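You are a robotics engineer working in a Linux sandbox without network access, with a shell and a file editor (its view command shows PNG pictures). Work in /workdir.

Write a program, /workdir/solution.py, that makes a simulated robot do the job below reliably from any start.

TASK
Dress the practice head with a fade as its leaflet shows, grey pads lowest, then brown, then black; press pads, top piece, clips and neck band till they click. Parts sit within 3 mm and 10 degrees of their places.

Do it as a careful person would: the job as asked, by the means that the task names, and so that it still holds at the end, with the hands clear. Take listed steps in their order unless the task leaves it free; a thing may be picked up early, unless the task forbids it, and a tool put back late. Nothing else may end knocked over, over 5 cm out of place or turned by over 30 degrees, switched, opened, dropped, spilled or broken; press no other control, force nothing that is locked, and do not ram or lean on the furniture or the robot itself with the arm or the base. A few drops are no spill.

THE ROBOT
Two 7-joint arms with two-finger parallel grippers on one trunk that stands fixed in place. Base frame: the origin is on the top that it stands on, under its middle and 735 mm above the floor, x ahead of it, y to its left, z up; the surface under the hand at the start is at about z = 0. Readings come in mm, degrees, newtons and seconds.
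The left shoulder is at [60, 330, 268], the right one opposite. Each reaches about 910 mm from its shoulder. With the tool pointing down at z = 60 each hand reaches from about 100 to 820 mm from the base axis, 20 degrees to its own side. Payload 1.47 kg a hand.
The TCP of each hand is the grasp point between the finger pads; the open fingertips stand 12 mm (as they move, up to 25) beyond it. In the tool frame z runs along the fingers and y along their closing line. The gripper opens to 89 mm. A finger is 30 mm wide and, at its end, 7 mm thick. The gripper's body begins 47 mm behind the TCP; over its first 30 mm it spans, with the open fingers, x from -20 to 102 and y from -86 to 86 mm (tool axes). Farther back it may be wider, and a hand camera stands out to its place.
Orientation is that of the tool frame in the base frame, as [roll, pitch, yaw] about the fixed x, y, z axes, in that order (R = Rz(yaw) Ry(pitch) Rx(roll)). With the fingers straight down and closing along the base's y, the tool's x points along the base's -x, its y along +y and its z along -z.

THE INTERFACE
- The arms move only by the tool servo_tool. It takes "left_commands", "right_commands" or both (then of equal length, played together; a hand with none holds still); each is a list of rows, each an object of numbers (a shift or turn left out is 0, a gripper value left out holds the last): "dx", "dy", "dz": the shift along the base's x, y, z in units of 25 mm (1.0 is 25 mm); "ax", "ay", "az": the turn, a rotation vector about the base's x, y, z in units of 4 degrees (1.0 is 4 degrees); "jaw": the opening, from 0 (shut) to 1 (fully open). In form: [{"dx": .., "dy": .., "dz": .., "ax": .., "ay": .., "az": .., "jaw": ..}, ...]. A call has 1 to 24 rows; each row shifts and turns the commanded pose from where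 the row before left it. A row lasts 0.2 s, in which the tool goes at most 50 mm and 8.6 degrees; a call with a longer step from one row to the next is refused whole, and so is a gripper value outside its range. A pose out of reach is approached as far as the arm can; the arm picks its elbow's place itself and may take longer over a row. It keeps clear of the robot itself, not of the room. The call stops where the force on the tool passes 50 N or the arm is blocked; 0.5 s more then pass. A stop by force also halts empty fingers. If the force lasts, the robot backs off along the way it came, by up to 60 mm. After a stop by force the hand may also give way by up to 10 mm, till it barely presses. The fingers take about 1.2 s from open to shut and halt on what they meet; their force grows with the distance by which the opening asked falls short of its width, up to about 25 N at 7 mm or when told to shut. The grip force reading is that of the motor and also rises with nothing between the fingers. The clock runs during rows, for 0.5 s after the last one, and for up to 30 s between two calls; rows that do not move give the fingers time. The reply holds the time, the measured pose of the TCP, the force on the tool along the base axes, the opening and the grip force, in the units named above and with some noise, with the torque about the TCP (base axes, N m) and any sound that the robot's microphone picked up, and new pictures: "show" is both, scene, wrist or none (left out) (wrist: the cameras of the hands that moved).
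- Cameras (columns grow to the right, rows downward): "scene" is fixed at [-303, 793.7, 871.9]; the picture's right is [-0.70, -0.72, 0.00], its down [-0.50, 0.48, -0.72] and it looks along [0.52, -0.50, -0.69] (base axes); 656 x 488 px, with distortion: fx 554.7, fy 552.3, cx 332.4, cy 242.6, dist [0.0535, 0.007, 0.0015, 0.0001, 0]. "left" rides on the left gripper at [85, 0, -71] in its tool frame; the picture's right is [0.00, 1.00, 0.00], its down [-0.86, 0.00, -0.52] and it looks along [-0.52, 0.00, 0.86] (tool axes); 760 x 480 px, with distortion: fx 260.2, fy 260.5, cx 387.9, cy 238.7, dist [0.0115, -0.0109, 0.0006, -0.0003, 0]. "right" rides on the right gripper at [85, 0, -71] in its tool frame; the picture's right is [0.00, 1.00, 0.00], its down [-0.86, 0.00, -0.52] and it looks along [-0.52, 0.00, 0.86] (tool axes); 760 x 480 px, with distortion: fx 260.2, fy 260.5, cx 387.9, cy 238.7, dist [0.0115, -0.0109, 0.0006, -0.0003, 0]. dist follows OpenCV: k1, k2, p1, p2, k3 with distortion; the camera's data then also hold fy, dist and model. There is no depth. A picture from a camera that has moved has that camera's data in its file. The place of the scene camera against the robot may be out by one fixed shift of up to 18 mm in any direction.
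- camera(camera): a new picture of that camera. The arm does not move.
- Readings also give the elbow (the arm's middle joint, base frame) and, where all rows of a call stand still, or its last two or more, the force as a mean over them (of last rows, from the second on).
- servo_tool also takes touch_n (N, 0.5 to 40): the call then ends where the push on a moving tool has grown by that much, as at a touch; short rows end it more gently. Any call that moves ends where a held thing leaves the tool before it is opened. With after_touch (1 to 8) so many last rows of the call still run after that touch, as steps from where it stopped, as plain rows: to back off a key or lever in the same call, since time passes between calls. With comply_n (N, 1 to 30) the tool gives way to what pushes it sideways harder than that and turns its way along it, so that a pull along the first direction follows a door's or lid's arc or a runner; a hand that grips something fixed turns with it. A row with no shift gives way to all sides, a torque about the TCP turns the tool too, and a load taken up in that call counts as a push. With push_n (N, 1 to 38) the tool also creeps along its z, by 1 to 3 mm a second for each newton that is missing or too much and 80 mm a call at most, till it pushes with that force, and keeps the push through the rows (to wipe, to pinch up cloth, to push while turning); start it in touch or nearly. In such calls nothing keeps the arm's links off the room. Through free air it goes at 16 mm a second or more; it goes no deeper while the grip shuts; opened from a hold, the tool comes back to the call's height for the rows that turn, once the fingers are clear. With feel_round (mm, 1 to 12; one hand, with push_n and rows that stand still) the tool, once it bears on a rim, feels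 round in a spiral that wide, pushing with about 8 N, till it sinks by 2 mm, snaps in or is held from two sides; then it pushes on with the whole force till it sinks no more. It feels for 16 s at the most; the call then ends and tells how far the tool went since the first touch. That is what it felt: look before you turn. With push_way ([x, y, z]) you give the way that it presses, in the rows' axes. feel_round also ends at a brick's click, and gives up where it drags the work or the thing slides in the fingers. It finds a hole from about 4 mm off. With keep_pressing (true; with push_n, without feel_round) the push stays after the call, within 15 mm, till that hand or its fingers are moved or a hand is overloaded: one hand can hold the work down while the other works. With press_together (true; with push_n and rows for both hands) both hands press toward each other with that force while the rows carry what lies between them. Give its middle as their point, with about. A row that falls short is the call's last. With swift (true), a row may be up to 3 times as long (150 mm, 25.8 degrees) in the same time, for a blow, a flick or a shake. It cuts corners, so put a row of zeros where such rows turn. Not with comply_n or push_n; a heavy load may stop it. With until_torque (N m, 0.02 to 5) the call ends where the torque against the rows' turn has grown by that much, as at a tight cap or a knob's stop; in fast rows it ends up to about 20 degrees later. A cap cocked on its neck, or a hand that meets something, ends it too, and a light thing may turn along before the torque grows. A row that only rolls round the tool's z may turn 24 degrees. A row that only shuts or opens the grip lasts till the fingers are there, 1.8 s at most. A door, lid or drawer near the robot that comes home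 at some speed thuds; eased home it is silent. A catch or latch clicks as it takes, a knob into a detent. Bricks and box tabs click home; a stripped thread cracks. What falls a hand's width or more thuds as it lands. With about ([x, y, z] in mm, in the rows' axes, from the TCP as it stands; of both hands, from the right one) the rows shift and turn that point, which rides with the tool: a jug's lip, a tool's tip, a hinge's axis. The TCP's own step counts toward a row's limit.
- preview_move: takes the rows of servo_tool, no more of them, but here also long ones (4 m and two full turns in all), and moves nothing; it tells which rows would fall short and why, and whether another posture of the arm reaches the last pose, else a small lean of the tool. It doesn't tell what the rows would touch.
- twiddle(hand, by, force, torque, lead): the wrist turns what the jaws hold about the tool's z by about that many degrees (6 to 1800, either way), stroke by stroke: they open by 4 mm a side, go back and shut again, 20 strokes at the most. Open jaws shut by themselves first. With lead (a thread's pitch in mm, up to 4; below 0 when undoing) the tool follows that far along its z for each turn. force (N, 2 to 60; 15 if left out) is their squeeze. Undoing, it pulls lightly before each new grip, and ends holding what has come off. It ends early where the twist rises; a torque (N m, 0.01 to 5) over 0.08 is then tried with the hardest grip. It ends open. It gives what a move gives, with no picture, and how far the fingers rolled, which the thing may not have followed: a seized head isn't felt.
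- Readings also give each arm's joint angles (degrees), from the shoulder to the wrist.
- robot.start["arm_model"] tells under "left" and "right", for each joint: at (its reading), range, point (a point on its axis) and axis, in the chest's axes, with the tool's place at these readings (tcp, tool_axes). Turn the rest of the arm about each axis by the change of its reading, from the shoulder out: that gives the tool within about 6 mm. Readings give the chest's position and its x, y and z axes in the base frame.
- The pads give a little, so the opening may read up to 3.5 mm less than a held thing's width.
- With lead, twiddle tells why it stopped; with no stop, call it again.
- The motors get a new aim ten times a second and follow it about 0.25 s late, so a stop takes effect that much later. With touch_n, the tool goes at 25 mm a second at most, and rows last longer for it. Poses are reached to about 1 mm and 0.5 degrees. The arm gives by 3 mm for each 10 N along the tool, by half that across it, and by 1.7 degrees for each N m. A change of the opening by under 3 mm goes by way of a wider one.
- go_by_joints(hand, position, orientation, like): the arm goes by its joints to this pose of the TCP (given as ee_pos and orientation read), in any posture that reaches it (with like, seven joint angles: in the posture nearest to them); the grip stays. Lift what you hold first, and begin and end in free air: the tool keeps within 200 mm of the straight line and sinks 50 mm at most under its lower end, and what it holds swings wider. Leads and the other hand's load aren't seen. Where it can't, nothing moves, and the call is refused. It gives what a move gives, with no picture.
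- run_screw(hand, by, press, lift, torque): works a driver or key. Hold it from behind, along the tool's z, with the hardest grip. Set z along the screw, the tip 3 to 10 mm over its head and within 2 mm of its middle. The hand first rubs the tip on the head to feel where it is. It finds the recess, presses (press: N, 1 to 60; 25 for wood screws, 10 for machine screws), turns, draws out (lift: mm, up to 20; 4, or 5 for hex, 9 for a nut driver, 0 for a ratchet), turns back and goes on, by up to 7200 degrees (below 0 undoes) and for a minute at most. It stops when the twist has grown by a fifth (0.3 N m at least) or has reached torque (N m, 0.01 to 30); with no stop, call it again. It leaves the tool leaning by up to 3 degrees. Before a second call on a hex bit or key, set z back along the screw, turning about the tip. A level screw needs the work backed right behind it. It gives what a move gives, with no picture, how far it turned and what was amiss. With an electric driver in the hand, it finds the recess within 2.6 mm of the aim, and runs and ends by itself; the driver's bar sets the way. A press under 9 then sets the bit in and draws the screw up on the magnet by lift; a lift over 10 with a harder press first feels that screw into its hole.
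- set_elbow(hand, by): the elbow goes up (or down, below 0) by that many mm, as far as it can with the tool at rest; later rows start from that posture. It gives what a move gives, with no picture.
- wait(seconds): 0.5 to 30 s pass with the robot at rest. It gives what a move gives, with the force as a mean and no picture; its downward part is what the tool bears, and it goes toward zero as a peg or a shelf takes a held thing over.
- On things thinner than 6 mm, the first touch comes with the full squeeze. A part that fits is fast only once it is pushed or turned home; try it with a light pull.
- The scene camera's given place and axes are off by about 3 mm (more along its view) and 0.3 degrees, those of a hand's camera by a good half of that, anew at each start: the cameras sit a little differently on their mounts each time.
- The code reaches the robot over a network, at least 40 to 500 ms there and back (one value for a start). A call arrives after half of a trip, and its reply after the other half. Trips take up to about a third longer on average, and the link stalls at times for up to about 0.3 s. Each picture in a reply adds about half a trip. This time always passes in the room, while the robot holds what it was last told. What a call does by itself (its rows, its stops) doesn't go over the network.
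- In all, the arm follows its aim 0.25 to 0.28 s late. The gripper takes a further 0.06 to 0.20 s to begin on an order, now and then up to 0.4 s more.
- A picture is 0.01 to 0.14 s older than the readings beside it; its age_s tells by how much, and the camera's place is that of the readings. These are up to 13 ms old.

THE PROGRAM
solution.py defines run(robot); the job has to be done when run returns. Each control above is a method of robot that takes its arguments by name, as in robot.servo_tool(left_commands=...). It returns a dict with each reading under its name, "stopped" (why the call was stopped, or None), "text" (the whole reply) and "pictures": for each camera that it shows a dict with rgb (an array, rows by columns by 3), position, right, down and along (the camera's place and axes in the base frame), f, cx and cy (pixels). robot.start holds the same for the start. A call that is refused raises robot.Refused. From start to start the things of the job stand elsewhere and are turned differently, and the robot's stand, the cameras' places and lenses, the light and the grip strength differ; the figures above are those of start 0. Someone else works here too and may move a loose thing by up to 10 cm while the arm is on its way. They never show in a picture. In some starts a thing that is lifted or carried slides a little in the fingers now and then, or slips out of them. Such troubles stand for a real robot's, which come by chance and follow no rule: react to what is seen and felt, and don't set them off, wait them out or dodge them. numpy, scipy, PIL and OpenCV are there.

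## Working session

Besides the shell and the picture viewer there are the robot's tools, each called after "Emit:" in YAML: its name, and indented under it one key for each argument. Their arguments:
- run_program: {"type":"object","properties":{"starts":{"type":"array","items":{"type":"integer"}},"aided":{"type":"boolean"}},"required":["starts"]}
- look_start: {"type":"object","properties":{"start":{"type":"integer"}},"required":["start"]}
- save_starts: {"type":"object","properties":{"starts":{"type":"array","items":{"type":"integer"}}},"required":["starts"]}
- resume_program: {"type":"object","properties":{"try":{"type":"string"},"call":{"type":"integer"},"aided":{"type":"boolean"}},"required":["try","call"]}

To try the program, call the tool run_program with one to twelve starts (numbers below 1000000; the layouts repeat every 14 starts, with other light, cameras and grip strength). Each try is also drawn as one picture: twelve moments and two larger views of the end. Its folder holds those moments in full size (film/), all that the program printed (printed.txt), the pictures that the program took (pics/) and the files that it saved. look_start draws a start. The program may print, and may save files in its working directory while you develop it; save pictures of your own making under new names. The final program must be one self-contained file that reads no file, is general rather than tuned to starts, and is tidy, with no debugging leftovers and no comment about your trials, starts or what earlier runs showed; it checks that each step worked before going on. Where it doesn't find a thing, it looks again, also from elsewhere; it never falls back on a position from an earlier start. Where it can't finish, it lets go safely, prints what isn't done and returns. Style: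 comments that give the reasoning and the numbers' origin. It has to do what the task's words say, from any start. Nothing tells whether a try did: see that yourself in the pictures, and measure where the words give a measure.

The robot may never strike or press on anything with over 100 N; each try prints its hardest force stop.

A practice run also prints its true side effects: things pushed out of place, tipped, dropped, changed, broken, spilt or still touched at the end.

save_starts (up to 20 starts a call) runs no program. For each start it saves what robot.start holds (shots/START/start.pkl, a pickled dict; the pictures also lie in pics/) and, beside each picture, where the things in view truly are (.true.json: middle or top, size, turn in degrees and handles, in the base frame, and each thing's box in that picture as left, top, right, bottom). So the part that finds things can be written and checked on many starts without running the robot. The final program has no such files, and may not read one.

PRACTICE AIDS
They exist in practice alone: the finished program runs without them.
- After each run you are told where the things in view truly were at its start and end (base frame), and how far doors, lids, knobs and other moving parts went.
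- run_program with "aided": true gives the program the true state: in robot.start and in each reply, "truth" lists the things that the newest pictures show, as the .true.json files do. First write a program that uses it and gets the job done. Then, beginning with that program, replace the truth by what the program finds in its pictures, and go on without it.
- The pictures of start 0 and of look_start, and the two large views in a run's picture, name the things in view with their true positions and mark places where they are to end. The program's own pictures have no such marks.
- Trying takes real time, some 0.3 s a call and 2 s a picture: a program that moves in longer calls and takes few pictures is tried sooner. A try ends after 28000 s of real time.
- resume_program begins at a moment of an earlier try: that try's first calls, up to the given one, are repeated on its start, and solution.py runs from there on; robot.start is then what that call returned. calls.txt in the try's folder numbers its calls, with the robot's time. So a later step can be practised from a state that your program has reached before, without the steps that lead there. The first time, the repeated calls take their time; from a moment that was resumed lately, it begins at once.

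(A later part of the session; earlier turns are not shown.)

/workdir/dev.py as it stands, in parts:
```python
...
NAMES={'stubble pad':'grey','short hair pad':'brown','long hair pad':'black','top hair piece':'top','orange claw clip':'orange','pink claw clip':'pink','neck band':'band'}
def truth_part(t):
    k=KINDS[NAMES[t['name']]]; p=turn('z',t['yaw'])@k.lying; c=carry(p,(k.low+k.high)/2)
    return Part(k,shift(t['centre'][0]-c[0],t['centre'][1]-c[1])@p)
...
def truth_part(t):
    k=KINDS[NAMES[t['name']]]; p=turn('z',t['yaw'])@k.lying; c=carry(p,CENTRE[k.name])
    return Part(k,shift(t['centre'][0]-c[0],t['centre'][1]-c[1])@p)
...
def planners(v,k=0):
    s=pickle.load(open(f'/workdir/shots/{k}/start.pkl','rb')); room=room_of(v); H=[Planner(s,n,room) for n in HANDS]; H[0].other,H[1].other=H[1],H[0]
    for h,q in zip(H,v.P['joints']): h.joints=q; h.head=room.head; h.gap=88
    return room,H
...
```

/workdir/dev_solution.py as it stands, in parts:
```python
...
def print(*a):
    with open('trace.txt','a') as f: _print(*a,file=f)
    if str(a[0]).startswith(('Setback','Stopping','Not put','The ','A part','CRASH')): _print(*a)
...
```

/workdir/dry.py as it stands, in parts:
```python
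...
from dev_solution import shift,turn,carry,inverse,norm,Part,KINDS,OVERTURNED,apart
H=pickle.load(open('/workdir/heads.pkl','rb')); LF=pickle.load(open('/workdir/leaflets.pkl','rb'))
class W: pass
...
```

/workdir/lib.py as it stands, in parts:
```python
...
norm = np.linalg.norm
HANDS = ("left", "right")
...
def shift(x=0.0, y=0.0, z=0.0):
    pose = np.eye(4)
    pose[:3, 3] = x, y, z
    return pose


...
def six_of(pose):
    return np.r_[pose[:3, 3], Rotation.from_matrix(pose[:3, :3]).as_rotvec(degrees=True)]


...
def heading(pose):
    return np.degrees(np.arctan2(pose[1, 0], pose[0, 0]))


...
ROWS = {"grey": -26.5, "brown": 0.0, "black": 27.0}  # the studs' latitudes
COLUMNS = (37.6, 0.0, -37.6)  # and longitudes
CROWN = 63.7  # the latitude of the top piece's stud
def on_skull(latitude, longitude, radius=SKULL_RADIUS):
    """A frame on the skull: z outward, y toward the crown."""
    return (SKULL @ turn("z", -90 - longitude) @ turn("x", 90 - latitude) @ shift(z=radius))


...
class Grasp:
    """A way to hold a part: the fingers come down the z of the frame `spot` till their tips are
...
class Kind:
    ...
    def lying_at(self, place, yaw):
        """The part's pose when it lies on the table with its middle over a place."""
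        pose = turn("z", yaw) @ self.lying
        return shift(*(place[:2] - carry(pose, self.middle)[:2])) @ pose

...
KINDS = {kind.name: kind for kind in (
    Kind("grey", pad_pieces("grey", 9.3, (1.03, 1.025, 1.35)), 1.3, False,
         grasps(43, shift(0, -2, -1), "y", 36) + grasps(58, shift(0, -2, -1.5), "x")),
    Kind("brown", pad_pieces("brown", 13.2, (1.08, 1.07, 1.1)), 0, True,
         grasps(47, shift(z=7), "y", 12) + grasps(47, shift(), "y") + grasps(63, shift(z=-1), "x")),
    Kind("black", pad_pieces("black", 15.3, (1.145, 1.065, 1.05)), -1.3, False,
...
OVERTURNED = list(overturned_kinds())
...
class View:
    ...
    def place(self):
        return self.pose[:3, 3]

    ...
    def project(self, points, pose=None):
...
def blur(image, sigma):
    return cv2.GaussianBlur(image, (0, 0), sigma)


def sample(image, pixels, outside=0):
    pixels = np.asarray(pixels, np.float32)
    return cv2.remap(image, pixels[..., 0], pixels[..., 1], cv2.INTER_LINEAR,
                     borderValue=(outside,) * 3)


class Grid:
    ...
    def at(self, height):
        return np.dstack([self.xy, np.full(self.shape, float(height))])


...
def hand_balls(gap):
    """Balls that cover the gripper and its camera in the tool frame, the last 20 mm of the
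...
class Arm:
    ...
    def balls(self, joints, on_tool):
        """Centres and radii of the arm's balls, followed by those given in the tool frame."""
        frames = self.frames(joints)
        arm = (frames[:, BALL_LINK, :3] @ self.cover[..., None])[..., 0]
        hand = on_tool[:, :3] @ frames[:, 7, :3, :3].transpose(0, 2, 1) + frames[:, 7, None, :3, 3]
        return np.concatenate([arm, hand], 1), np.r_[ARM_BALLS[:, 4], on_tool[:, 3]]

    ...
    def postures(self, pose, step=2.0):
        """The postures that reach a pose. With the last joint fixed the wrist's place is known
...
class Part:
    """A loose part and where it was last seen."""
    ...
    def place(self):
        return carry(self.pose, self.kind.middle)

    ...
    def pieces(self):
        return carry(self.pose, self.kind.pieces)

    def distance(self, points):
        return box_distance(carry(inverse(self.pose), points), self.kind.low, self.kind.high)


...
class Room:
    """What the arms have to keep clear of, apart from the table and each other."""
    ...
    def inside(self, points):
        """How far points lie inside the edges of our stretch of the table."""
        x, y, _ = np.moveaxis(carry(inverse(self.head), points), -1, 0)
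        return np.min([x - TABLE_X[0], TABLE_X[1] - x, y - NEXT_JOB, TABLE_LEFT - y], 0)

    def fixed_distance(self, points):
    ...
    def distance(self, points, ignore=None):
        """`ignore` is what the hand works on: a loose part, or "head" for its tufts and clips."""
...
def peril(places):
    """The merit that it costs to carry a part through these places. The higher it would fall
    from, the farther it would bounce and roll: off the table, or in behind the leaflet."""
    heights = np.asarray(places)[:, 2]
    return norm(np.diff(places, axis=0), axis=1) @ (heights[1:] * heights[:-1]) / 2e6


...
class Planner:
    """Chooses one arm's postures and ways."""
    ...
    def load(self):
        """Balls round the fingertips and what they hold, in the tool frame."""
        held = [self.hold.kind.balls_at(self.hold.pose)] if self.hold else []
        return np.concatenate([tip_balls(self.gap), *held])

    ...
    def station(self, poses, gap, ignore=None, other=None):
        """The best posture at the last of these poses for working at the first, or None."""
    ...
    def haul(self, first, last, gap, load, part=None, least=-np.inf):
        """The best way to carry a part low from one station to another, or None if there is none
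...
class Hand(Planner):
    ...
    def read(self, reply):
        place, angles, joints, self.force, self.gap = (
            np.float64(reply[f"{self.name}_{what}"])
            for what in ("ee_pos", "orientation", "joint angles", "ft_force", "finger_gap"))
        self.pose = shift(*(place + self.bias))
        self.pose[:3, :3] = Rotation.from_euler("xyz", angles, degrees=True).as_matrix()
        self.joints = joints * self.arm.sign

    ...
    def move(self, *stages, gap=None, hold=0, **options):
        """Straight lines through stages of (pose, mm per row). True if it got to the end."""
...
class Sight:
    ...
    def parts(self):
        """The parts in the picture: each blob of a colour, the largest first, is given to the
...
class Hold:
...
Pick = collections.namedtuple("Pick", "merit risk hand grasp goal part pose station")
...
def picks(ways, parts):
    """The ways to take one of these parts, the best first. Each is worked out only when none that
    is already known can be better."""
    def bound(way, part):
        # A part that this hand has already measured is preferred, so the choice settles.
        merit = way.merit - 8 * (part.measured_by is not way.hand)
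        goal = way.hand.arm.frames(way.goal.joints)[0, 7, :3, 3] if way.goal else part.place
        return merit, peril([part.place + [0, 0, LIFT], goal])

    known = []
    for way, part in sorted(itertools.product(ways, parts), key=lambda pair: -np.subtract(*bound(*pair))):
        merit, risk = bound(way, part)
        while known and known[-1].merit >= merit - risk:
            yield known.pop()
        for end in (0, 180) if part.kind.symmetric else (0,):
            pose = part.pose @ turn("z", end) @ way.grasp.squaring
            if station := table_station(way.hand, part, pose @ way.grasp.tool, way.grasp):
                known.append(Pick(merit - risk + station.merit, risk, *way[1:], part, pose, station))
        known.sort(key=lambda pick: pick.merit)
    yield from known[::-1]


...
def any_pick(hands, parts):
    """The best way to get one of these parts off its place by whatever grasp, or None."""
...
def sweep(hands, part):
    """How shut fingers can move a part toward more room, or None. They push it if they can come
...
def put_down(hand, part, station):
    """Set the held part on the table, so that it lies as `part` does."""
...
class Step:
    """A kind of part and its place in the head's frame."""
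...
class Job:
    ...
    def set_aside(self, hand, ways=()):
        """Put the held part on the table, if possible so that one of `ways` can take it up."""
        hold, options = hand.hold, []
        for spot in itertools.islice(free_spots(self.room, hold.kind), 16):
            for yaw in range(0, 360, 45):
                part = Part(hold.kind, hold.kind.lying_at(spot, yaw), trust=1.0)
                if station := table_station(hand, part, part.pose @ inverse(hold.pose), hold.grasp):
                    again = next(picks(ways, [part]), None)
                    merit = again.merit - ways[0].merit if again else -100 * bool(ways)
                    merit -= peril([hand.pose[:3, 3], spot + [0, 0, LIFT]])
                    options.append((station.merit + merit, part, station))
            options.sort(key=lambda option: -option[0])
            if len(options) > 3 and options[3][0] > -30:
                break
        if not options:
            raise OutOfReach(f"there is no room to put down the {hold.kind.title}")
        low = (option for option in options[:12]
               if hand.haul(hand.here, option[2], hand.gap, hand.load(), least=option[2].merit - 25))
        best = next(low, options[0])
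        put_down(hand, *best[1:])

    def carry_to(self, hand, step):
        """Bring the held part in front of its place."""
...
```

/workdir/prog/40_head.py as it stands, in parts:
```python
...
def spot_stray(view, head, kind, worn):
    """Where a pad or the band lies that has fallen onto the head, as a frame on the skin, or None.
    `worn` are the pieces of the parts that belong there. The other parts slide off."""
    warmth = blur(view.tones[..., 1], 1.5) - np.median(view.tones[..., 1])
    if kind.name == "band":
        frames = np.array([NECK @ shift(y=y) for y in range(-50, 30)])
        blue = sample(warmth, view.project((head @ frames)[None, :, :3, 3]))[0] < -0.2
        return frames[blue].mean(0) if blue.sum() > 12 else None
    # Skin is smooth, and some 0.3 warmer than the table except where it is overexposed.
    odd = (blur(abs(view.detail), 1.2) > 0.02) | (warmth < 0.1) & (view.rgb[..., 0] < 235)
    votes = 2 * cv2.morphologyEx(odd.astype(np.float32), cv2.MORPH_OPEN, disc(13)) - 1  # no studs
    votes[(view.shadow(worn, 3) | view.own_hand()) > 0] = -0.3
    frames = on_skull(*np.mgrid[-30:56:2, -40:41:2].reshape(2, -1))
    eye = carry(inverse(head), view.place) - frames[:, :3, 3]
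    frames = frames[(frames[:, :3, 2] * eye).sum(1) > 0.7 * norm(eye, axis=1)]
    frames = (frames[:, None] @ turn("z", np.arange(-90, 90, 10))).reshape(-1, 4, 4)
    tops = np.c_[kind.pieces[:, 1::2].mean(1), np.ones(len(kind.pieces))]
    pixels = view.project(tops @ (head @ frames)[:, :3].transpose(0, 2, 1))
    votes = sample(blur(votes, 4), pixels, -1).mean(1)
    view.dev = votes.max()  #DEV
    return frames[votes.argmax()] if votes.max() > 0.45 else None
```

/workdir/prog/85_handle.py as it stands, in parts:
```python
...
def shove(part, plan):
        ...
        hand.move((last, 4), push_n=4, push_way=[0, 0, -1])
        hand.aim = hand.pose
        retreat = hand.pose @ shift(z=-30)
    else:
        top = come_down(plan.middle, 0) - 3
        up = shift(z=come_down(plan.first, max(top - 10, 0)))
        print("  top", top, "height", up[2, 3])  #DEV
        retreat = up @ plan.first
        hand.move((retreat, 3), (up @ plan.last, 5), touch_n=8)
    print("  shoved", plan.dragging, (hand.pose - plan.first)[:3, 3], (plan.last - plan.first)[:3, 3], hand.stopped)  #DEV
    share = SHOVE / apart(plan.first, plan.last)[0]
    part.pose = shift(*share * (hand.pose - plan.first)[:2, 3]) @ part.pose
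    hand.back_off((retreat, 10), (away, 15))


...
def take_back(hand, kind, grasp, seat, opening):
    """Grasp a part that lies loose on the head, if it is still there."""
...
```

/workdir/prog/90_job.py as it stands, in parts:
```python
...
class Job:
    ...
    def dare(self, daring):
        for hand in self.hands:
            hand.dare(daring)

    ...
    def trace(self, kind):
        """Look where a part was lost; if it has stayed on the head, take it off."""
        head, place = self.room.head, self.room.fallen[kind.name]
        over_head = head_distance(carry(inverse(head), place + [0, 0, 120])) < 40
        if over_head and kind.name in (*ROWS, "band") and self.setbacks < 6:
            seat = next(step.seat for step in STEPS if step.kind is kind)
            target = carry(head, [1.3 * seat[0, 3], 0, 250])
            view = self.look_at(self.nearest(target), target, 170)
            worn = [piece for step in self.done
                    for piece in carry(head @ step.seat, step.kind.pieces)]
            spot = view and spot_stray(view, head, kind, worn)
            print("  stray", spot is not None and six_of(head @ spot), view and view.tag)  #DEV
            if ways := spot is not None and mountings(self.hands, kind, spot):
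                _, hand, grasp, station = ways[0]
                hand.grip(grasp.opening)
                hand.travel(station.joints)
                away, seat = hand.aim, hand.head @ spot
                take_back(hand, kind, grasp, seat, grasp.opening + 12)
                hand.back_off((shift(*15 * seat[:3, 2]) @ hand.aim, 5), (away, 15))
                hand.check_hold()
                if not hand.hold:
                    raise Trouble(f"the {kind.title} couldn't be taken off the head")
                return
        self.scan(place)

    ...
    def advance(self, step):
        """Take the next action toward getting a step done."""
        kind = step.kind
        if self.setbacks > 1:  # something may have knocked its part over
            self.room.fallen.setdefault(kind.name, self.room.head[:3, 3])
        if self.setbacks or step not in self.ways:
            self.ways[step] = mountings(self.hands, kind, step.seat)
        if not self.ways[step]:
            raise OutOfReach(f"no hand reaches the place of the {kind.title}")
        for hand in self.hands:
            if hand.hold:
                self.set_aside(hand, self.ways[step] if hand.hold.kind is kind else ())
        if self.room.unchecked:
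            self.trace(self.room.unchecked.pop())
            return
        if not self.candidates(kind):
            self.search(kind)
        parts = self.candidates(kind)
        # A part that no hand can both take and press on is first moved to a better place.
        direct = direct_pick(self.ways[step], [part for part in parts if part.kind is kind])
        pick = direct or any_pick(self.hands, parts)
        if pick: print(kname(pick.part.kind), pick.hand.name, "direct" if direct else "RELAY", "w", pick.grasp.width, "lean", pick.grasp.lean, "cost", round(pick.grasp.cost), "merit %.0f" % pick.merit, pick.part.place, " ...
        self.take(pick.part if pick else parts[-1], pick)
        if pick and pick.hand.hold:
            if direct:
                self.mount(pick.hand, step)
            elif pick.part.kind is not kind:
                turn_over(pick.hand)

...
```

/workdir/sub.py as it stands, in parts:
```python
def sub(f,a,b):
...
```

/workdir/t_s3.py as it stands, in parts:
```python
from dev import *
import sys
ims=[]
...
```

View /workdir/v/a.jpg

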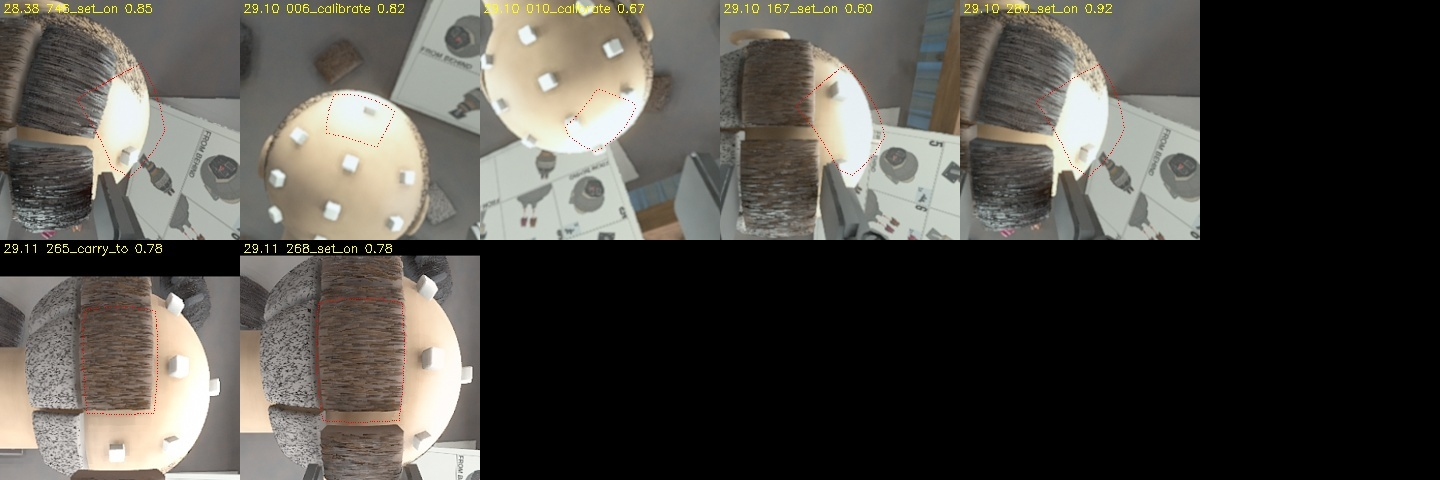

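```bash
cd /workdir && python - <<'E'
from sub import sub
sub('prog/40_head.py','''    odd = (blur(abs(view.detail), 1.2) > 0.02) | (warmth < 0.1) & (view.rgb[..., 0] < 235)
''','''    dull = view.rgb[..., 0] < 0.85 * view.rgb[..., 0].max()
    odd = (blur(abs(view.detail), 1.2) > 0.02) | (warmth < 0.1) & dull
''')
f='prog/85_handle.py'
sub(f,'''        hand.move((retreat, 3), (up @ plan.last, 5), touch_n=8)
''','''        hand.move((retreat, 3))
        for rise in (0, 4, 8):  # a part that tips over needs room to rise
            if hand.move((shift(z=rise) @ up @ plan.last, 5), touch_n=6):
                break
            hand.move((shift(z=4) @ hand.aim, 2))
''')
f='prog/90_job.py'
sub(f,'''                away, seat = hand.aim, hand.head @ spot
                take_back(hand, kind, grasp, seat, grasp.opening + 12)
''','''                away, seat = hand.aim, hand.head @ spot
                deep = Grasp(grasp.width, shift(z=1), grasp.yaw, grasp.lean)
                take_back(hand, kind, deep, seat, grasp.opening + 8)
''')
sub(f,'''        pick = direct or any_pick(self.hands, parts)
''','''        pick = direct or any_pick(self.hands, parts)
        if not pick and self.setbacks > 1:  # a neighbour may be in the way
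            pick = any_pick(self.hands, [part for part in self.room.parts if part not in parts
                                         and part.distance(parts[-1].place) < 60])
''')
sub(f,"elif pick.part.kind is not kind:","elif pick.part.kind in OVERTURNED:")
E
sh build.sh;  python t_s3.py 3 28.38:. 29.10:. 29.7:. 29.2:trace
cat > t_cover.py <<'E'
"""can a part be got wherever the mover puts it?  t_cover.py seed n"""
from dev import *
import sys
Hd=pickle.load(open('heads.pkl','rb')); LF=pickle.load(open('leaflets.pkl','rb')); rng=np.random.default_rng(int(sys.argv[1])); tally=collections.Counter(); bad=[]
for k in range(14):
    s=pickle.load(open(f'shots/{k}/start.pkl','rb')); room=Room(); room.head=shift(*Hd[k][0][:2,3]); room.leaflet=LF[k]
    H=[Planner(s,n,room) for n in HANDS]; H[0].other,H[1].other=H[1],H[0]
    for h in H: h.joints=h.rest; h.head=room.head; h.gap=88; h.dare(True)
    T=[truth_part(t) for t in Hd[k][1] if t['name'] in NAMES]; order=list(KINDS)
    for i in range(int(sys.argv[2])):
        p0=T[rng.integers(len(T))]; room.wanted={KINDS[n] for n in order[order.index(p0.kind.name):]}
        others=[p for p in T if p.kind in room.wanted and p.kind is not p0.kind]
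        while True:
            a=rng.uniform(0,6.283); p=Part(p0.kind,p0.kind.lying_at(p0.place[:2]+rng.uniform(40,100)*np.array([np.cos(a),np.sin(a)]),heading(p0.pose)+rng.uniform(-25,25))); c=p.pieces.reshape(-1,3)[::3]
            if room.fixed_distance(c).min()>3 and room.inside(c).min()>5 and all(q.distance(c).min()>2 for q in others) and (norm(abs(c[:,:2])-[60,330],axis=1)>68).all(): break
        room.parts=others+[p]; how=''; first=p.pose
        for j in range(4):
            if any_pick(H,[p]): how+='P'; break
            near=[q for q in room.parts if q is not p and q.distance(p.place)<60]
            if n:=any_pick(H,near): how+='n'; room.parts.remove(n.part); continue
            if w:=sweep(H,p): how+='d' if w.dragging else 's'; d=(w.last-w.first)[:3,3]; p.pose=shift(*d/norm(d)*55)@p.pose; continue
            how+='X'; break
        tally[how]+=1
        if how[-1]!='P': print(k,p.kind.name,how,first[:2,3].round(),'rel head',(first-room.head)[:2,3].round(),'leaf',(first-room.leaflet)[:2,3].round(),flush=True); bad.append((k,p.kind.name,first))
print(tally); pickle.dump(bad,open('bad%s.pkl'%sys.argv[1],'wb'))
E
(timeout 550 python t_cover.py 1 30 & timeout 550 python t_cover.py 2 30; wait)
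```

```text
28.38 [0.16, 0.06, 0.0] 0.07
29.10 [0.15, 0.01, -0.01] 0.07
29.7 [0.1, 0.02, -0.08] 0.08
29.2 [1.0, 1.0, 1.0] 0.06
5 pink X [ 310. -171.] rel head [-66. -15.] leaf [-150.  183.]
5 pink X [ 388. -183.] rel head [ 12. -27.] leaf [-72. 171.]
Counter({'P': 418, 'X': 1, 'nP': 1})
Counter({'P': 417, 'X': 1, 'dP': 1, 'dsP': 1})
```

```bash
cd /workdir && grep -v '#DEV' prog/*.py | awk -F: '{l=$0; sub(/^[^:]*:/,"",l); if (length(l)>100) print}'; python -m pyflakes lib.py 2>&1 | head; python - <<'E'
import ast,re,collections
src=open('/workdir/lib.py').read(); t=ast.parse(src)
names=set()
for n in ast.walk(t):
    if isinstance(n,(ast.FunctionDef,ast.ClassDef)): names.add(n.name)
    elif isinstance(n,ast.Name) and isinstance(n.ctx,ast.Store): names.add(n.id)
    elif isinstance(n,ast.Attribute) and isinstance(n.ctx,ast.Store): names.add(n.attr)
    elif isinstance(n,ast.arg): names.add(n.arg)
loads=set()
for n in ast.walk(t):
    if isinstance(n,ast.Name) and isinstance(n.ctx,ast.Load): loads.add(n.id)
    elif isinstance(n,ast.Attribute) and isinstance(n.ctx,ast.Load): loads.add(n.attr)
print(names-loads)
for f in ast.walk(t):
    if isinstance(f,ast.FunctionDef):
        st={n.id for n in ast.walk(f) if isinstance(n,ast.Name) and isinstance(n.ctx,ast.Store)}|{a.arg for a in f.args.args}
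        ld={n.id for n in ast.walk(f) if isinstance(n,ast.Name) and isinstance(n.ctx,ast.Load)}
        if st-ld-{'_','self'}: print(f.name,st-ld)
E
wc -l lib.py
```

```text
prog/20_shapes.py:STUD_FRAMES = [on_skull(lat, lon) for lat in ROWS.values() for lon in COLUMNS] + [on_skull(CROWN, 0)]
prog/40_head.py:            maps.setdefault(up, []).append(sample(white, view.project(grid.at(up * height)), np.nan))
prog/70_hand.py:            layers, risk = [self.arm.postures(pose, 4) for pose in path[1:-1]], peril(path[:, :3, 3])
prog/70_hand.py:        own, other = (hand.arm.balls(hand.joints, hand_balls(hand.gap)) for hand in (self, self.other))
prog/78_held.py:            slides = np.r_[best, np.repeat(best, 100, 0) + random.normal(0, reach * spread, (4000, 6))]
prog/80_plan.py:    for way, part in sorted(itertools.product(ways, parts), key=lambda pair: -np.subtract(*bound(*pair))):
prog/80_plan.py:                known.append(Pick(merit - risk + station.merit, risk, *way[1:], part, pose, station))
prog/80_plan.py:        if haul := pick.hand.haul(pick.station, pick.goal, grasp.width, load, pick.part, least - rest):
prog/80_plan.py:    for grasp, x, yaw, roll in itertools.product(ways, (340, 420), (-25, 0, 25), range(15, 360, 45)):
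prog/90_job.py:STEPS = [*(Step(colour, on_skull(row, column)) for colour, row in ROWS.items() for column in COLUMNS),
prog/90_job.py:        """Find a part's exact pose from nearby, with the hand that is to take it if there is one."""
prog/90_job.py:               if hand.haul(hand.here, option[2], hand.gap, hand.load(), least=option[2].merit - 25))
python3.13: No module named pyflakes
{'_', 'run'}
2301 lib.py
```

```bash
cd /workdir && python - <<'E'
from sub import sub
sub('prog/20_shapes.py','STUD_FRAMES = [on_skull(lat, lon) for lat in ROWS.values() for lon in COLUMNS] + [on_skull(CROWN, 0)]',
 'STUD_FRAMES = [on_skull(*at) for at in [*itertools.product(ROWS.values(), COLUMNS), (CROWN, 0)]]')
sub('prog/40_head.py','            maps.setdefault(up, []).append(sample(white, view.project(grid.at(up * height)), np.nan))',
 '            pixels = view.project(grid.at(up * height))\n            maps.setdefault(up, []).append(sample(white, pixels, np.nan))')
f='prog/70_hand.py'
sub(f,'            layers, risk = [self.arm.postures(pose, 4) for pose in path[1:-1]], peril(path[:, :3, 3])',
 '            layers = [self.arm.postures(pose, 4) for pose in path[1:-1]]\n            risk = peril(path[:, :3, 3])')
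sub(f,'        own, other = (hand.arm.balls(hand.joints, hand_balls(hand.gap)) for hand in (self, self.other))',
 '        own, other = (hand.arm.balls(hand.joints, hand_balls(hand.gap))\n                      for hand in (self, self.other))')
sub('prog/78_held.py','            slides = np.r_[best, np.repeat(best, 100, 0) + random.normal(0, reach * spread, (4000, 6))]',
 '            slides = np.r_[best, random.normal(np.repeat(best, 100, 0), reach * spread)]')
f='prog/80_plan.py'
sub(f,'''    known = []
    for way, part in sorted(itertools.product(ways, parts), key=lambda pair: -np.subtract(*bound(*pair))):''',
'''    known, pairs = [], itertools.product(ways, parts)
    for way, part in sorted(pairs, key=lambda pair: -np.subtract(*bound(*pair))):''')
sub(f,'                known.append(Pick(merit - risk + station.merit, risk, *way[1:], part, pose, station))',
 '                total = merit - risk + station.merit\n                known.append(Pick(total, risk, *way[1:], part, pose, station))')
sub(f,'        if haul := pick.hand.haul(pick.station, pick.goal, grasp.width, load, pick.part, least - rest):',
 '        haul = pick.hand.haul(pick.station, pick.goal, grasp.width, load, pick.part, least - rest)\n        if haul:')
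sub(f,'    for grasp, x, yaw, roll in itertools.product(ways, (340, 420), (-25, 0, 25), range(15, 360, 45)):',
 '    rolls = range(15, 360, 45)\n    for grasp, x, yaw, roll in itertools.product(ways, (340, 420), (-25, 0, 25), rolls):')
f='prog/90_job.py'
sub(f,'STEPS = [*(Step(colour, on_skull(row, column)) for colour, row in ROWS.items() for column in COLUMNS),',
 'STEPS = [*(Step(colour, on_skull(ROWS[colour], column)) for colour in ROWS for column in COLUMNS),')
sub(f,'''"""Find a part's exact pose from nearby, with the hand that is to take it if there is one."""''','''"""Find a part's exact pose from nearby, with the hand that is to take it, if any."""''')
sub(f,'''        low = (option for option in options[:12]
               if hand.haul(hand.here, option[2], hand.gap, hand.load(), least=option[2].merit - 25))
        best = next(low, options[0])
        print("  aside", best[0].round(), options[0][0].round(), six_of(best[1].pose))  #DEV
        put_down(hand, *best[1:])
''','''        low = ((part, station) for _, part, station in options[:12]
               if hand.haul(hand.here, station, hand.gap, hand.load(), least=station.merit - 25))
        print("  aside", options[0][0].round())  #DEV
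        put_down(hand, *next(low, options[0][1:]))
''')
E
sh build.sh; awk 'length>100' lib.py; (python dry.py 0.05 0 7 & python dry.py 0.05 1 5; wait); sed 's/if self.setbacks > 12: raise.*//' dev_solution.py > solution.py
```

```text
7 cpu 67 calls 375 pics 91 relays 2 legs 44 len 5854 peril 116 maxz 350 drop grey [-237.  106.] | drop brown/over [112.  12.] | Setback: no hand can get at the brown pad. | The head is dressed.
5 cpu 100 calls 408 pics 99 relays 4 legs 51 len 8126 peril 161 maxz 376 drop brown [-116.  151.] | drop black/over [ 56. 117.] | drop band [-142. -102.] | The head is dressed.
```

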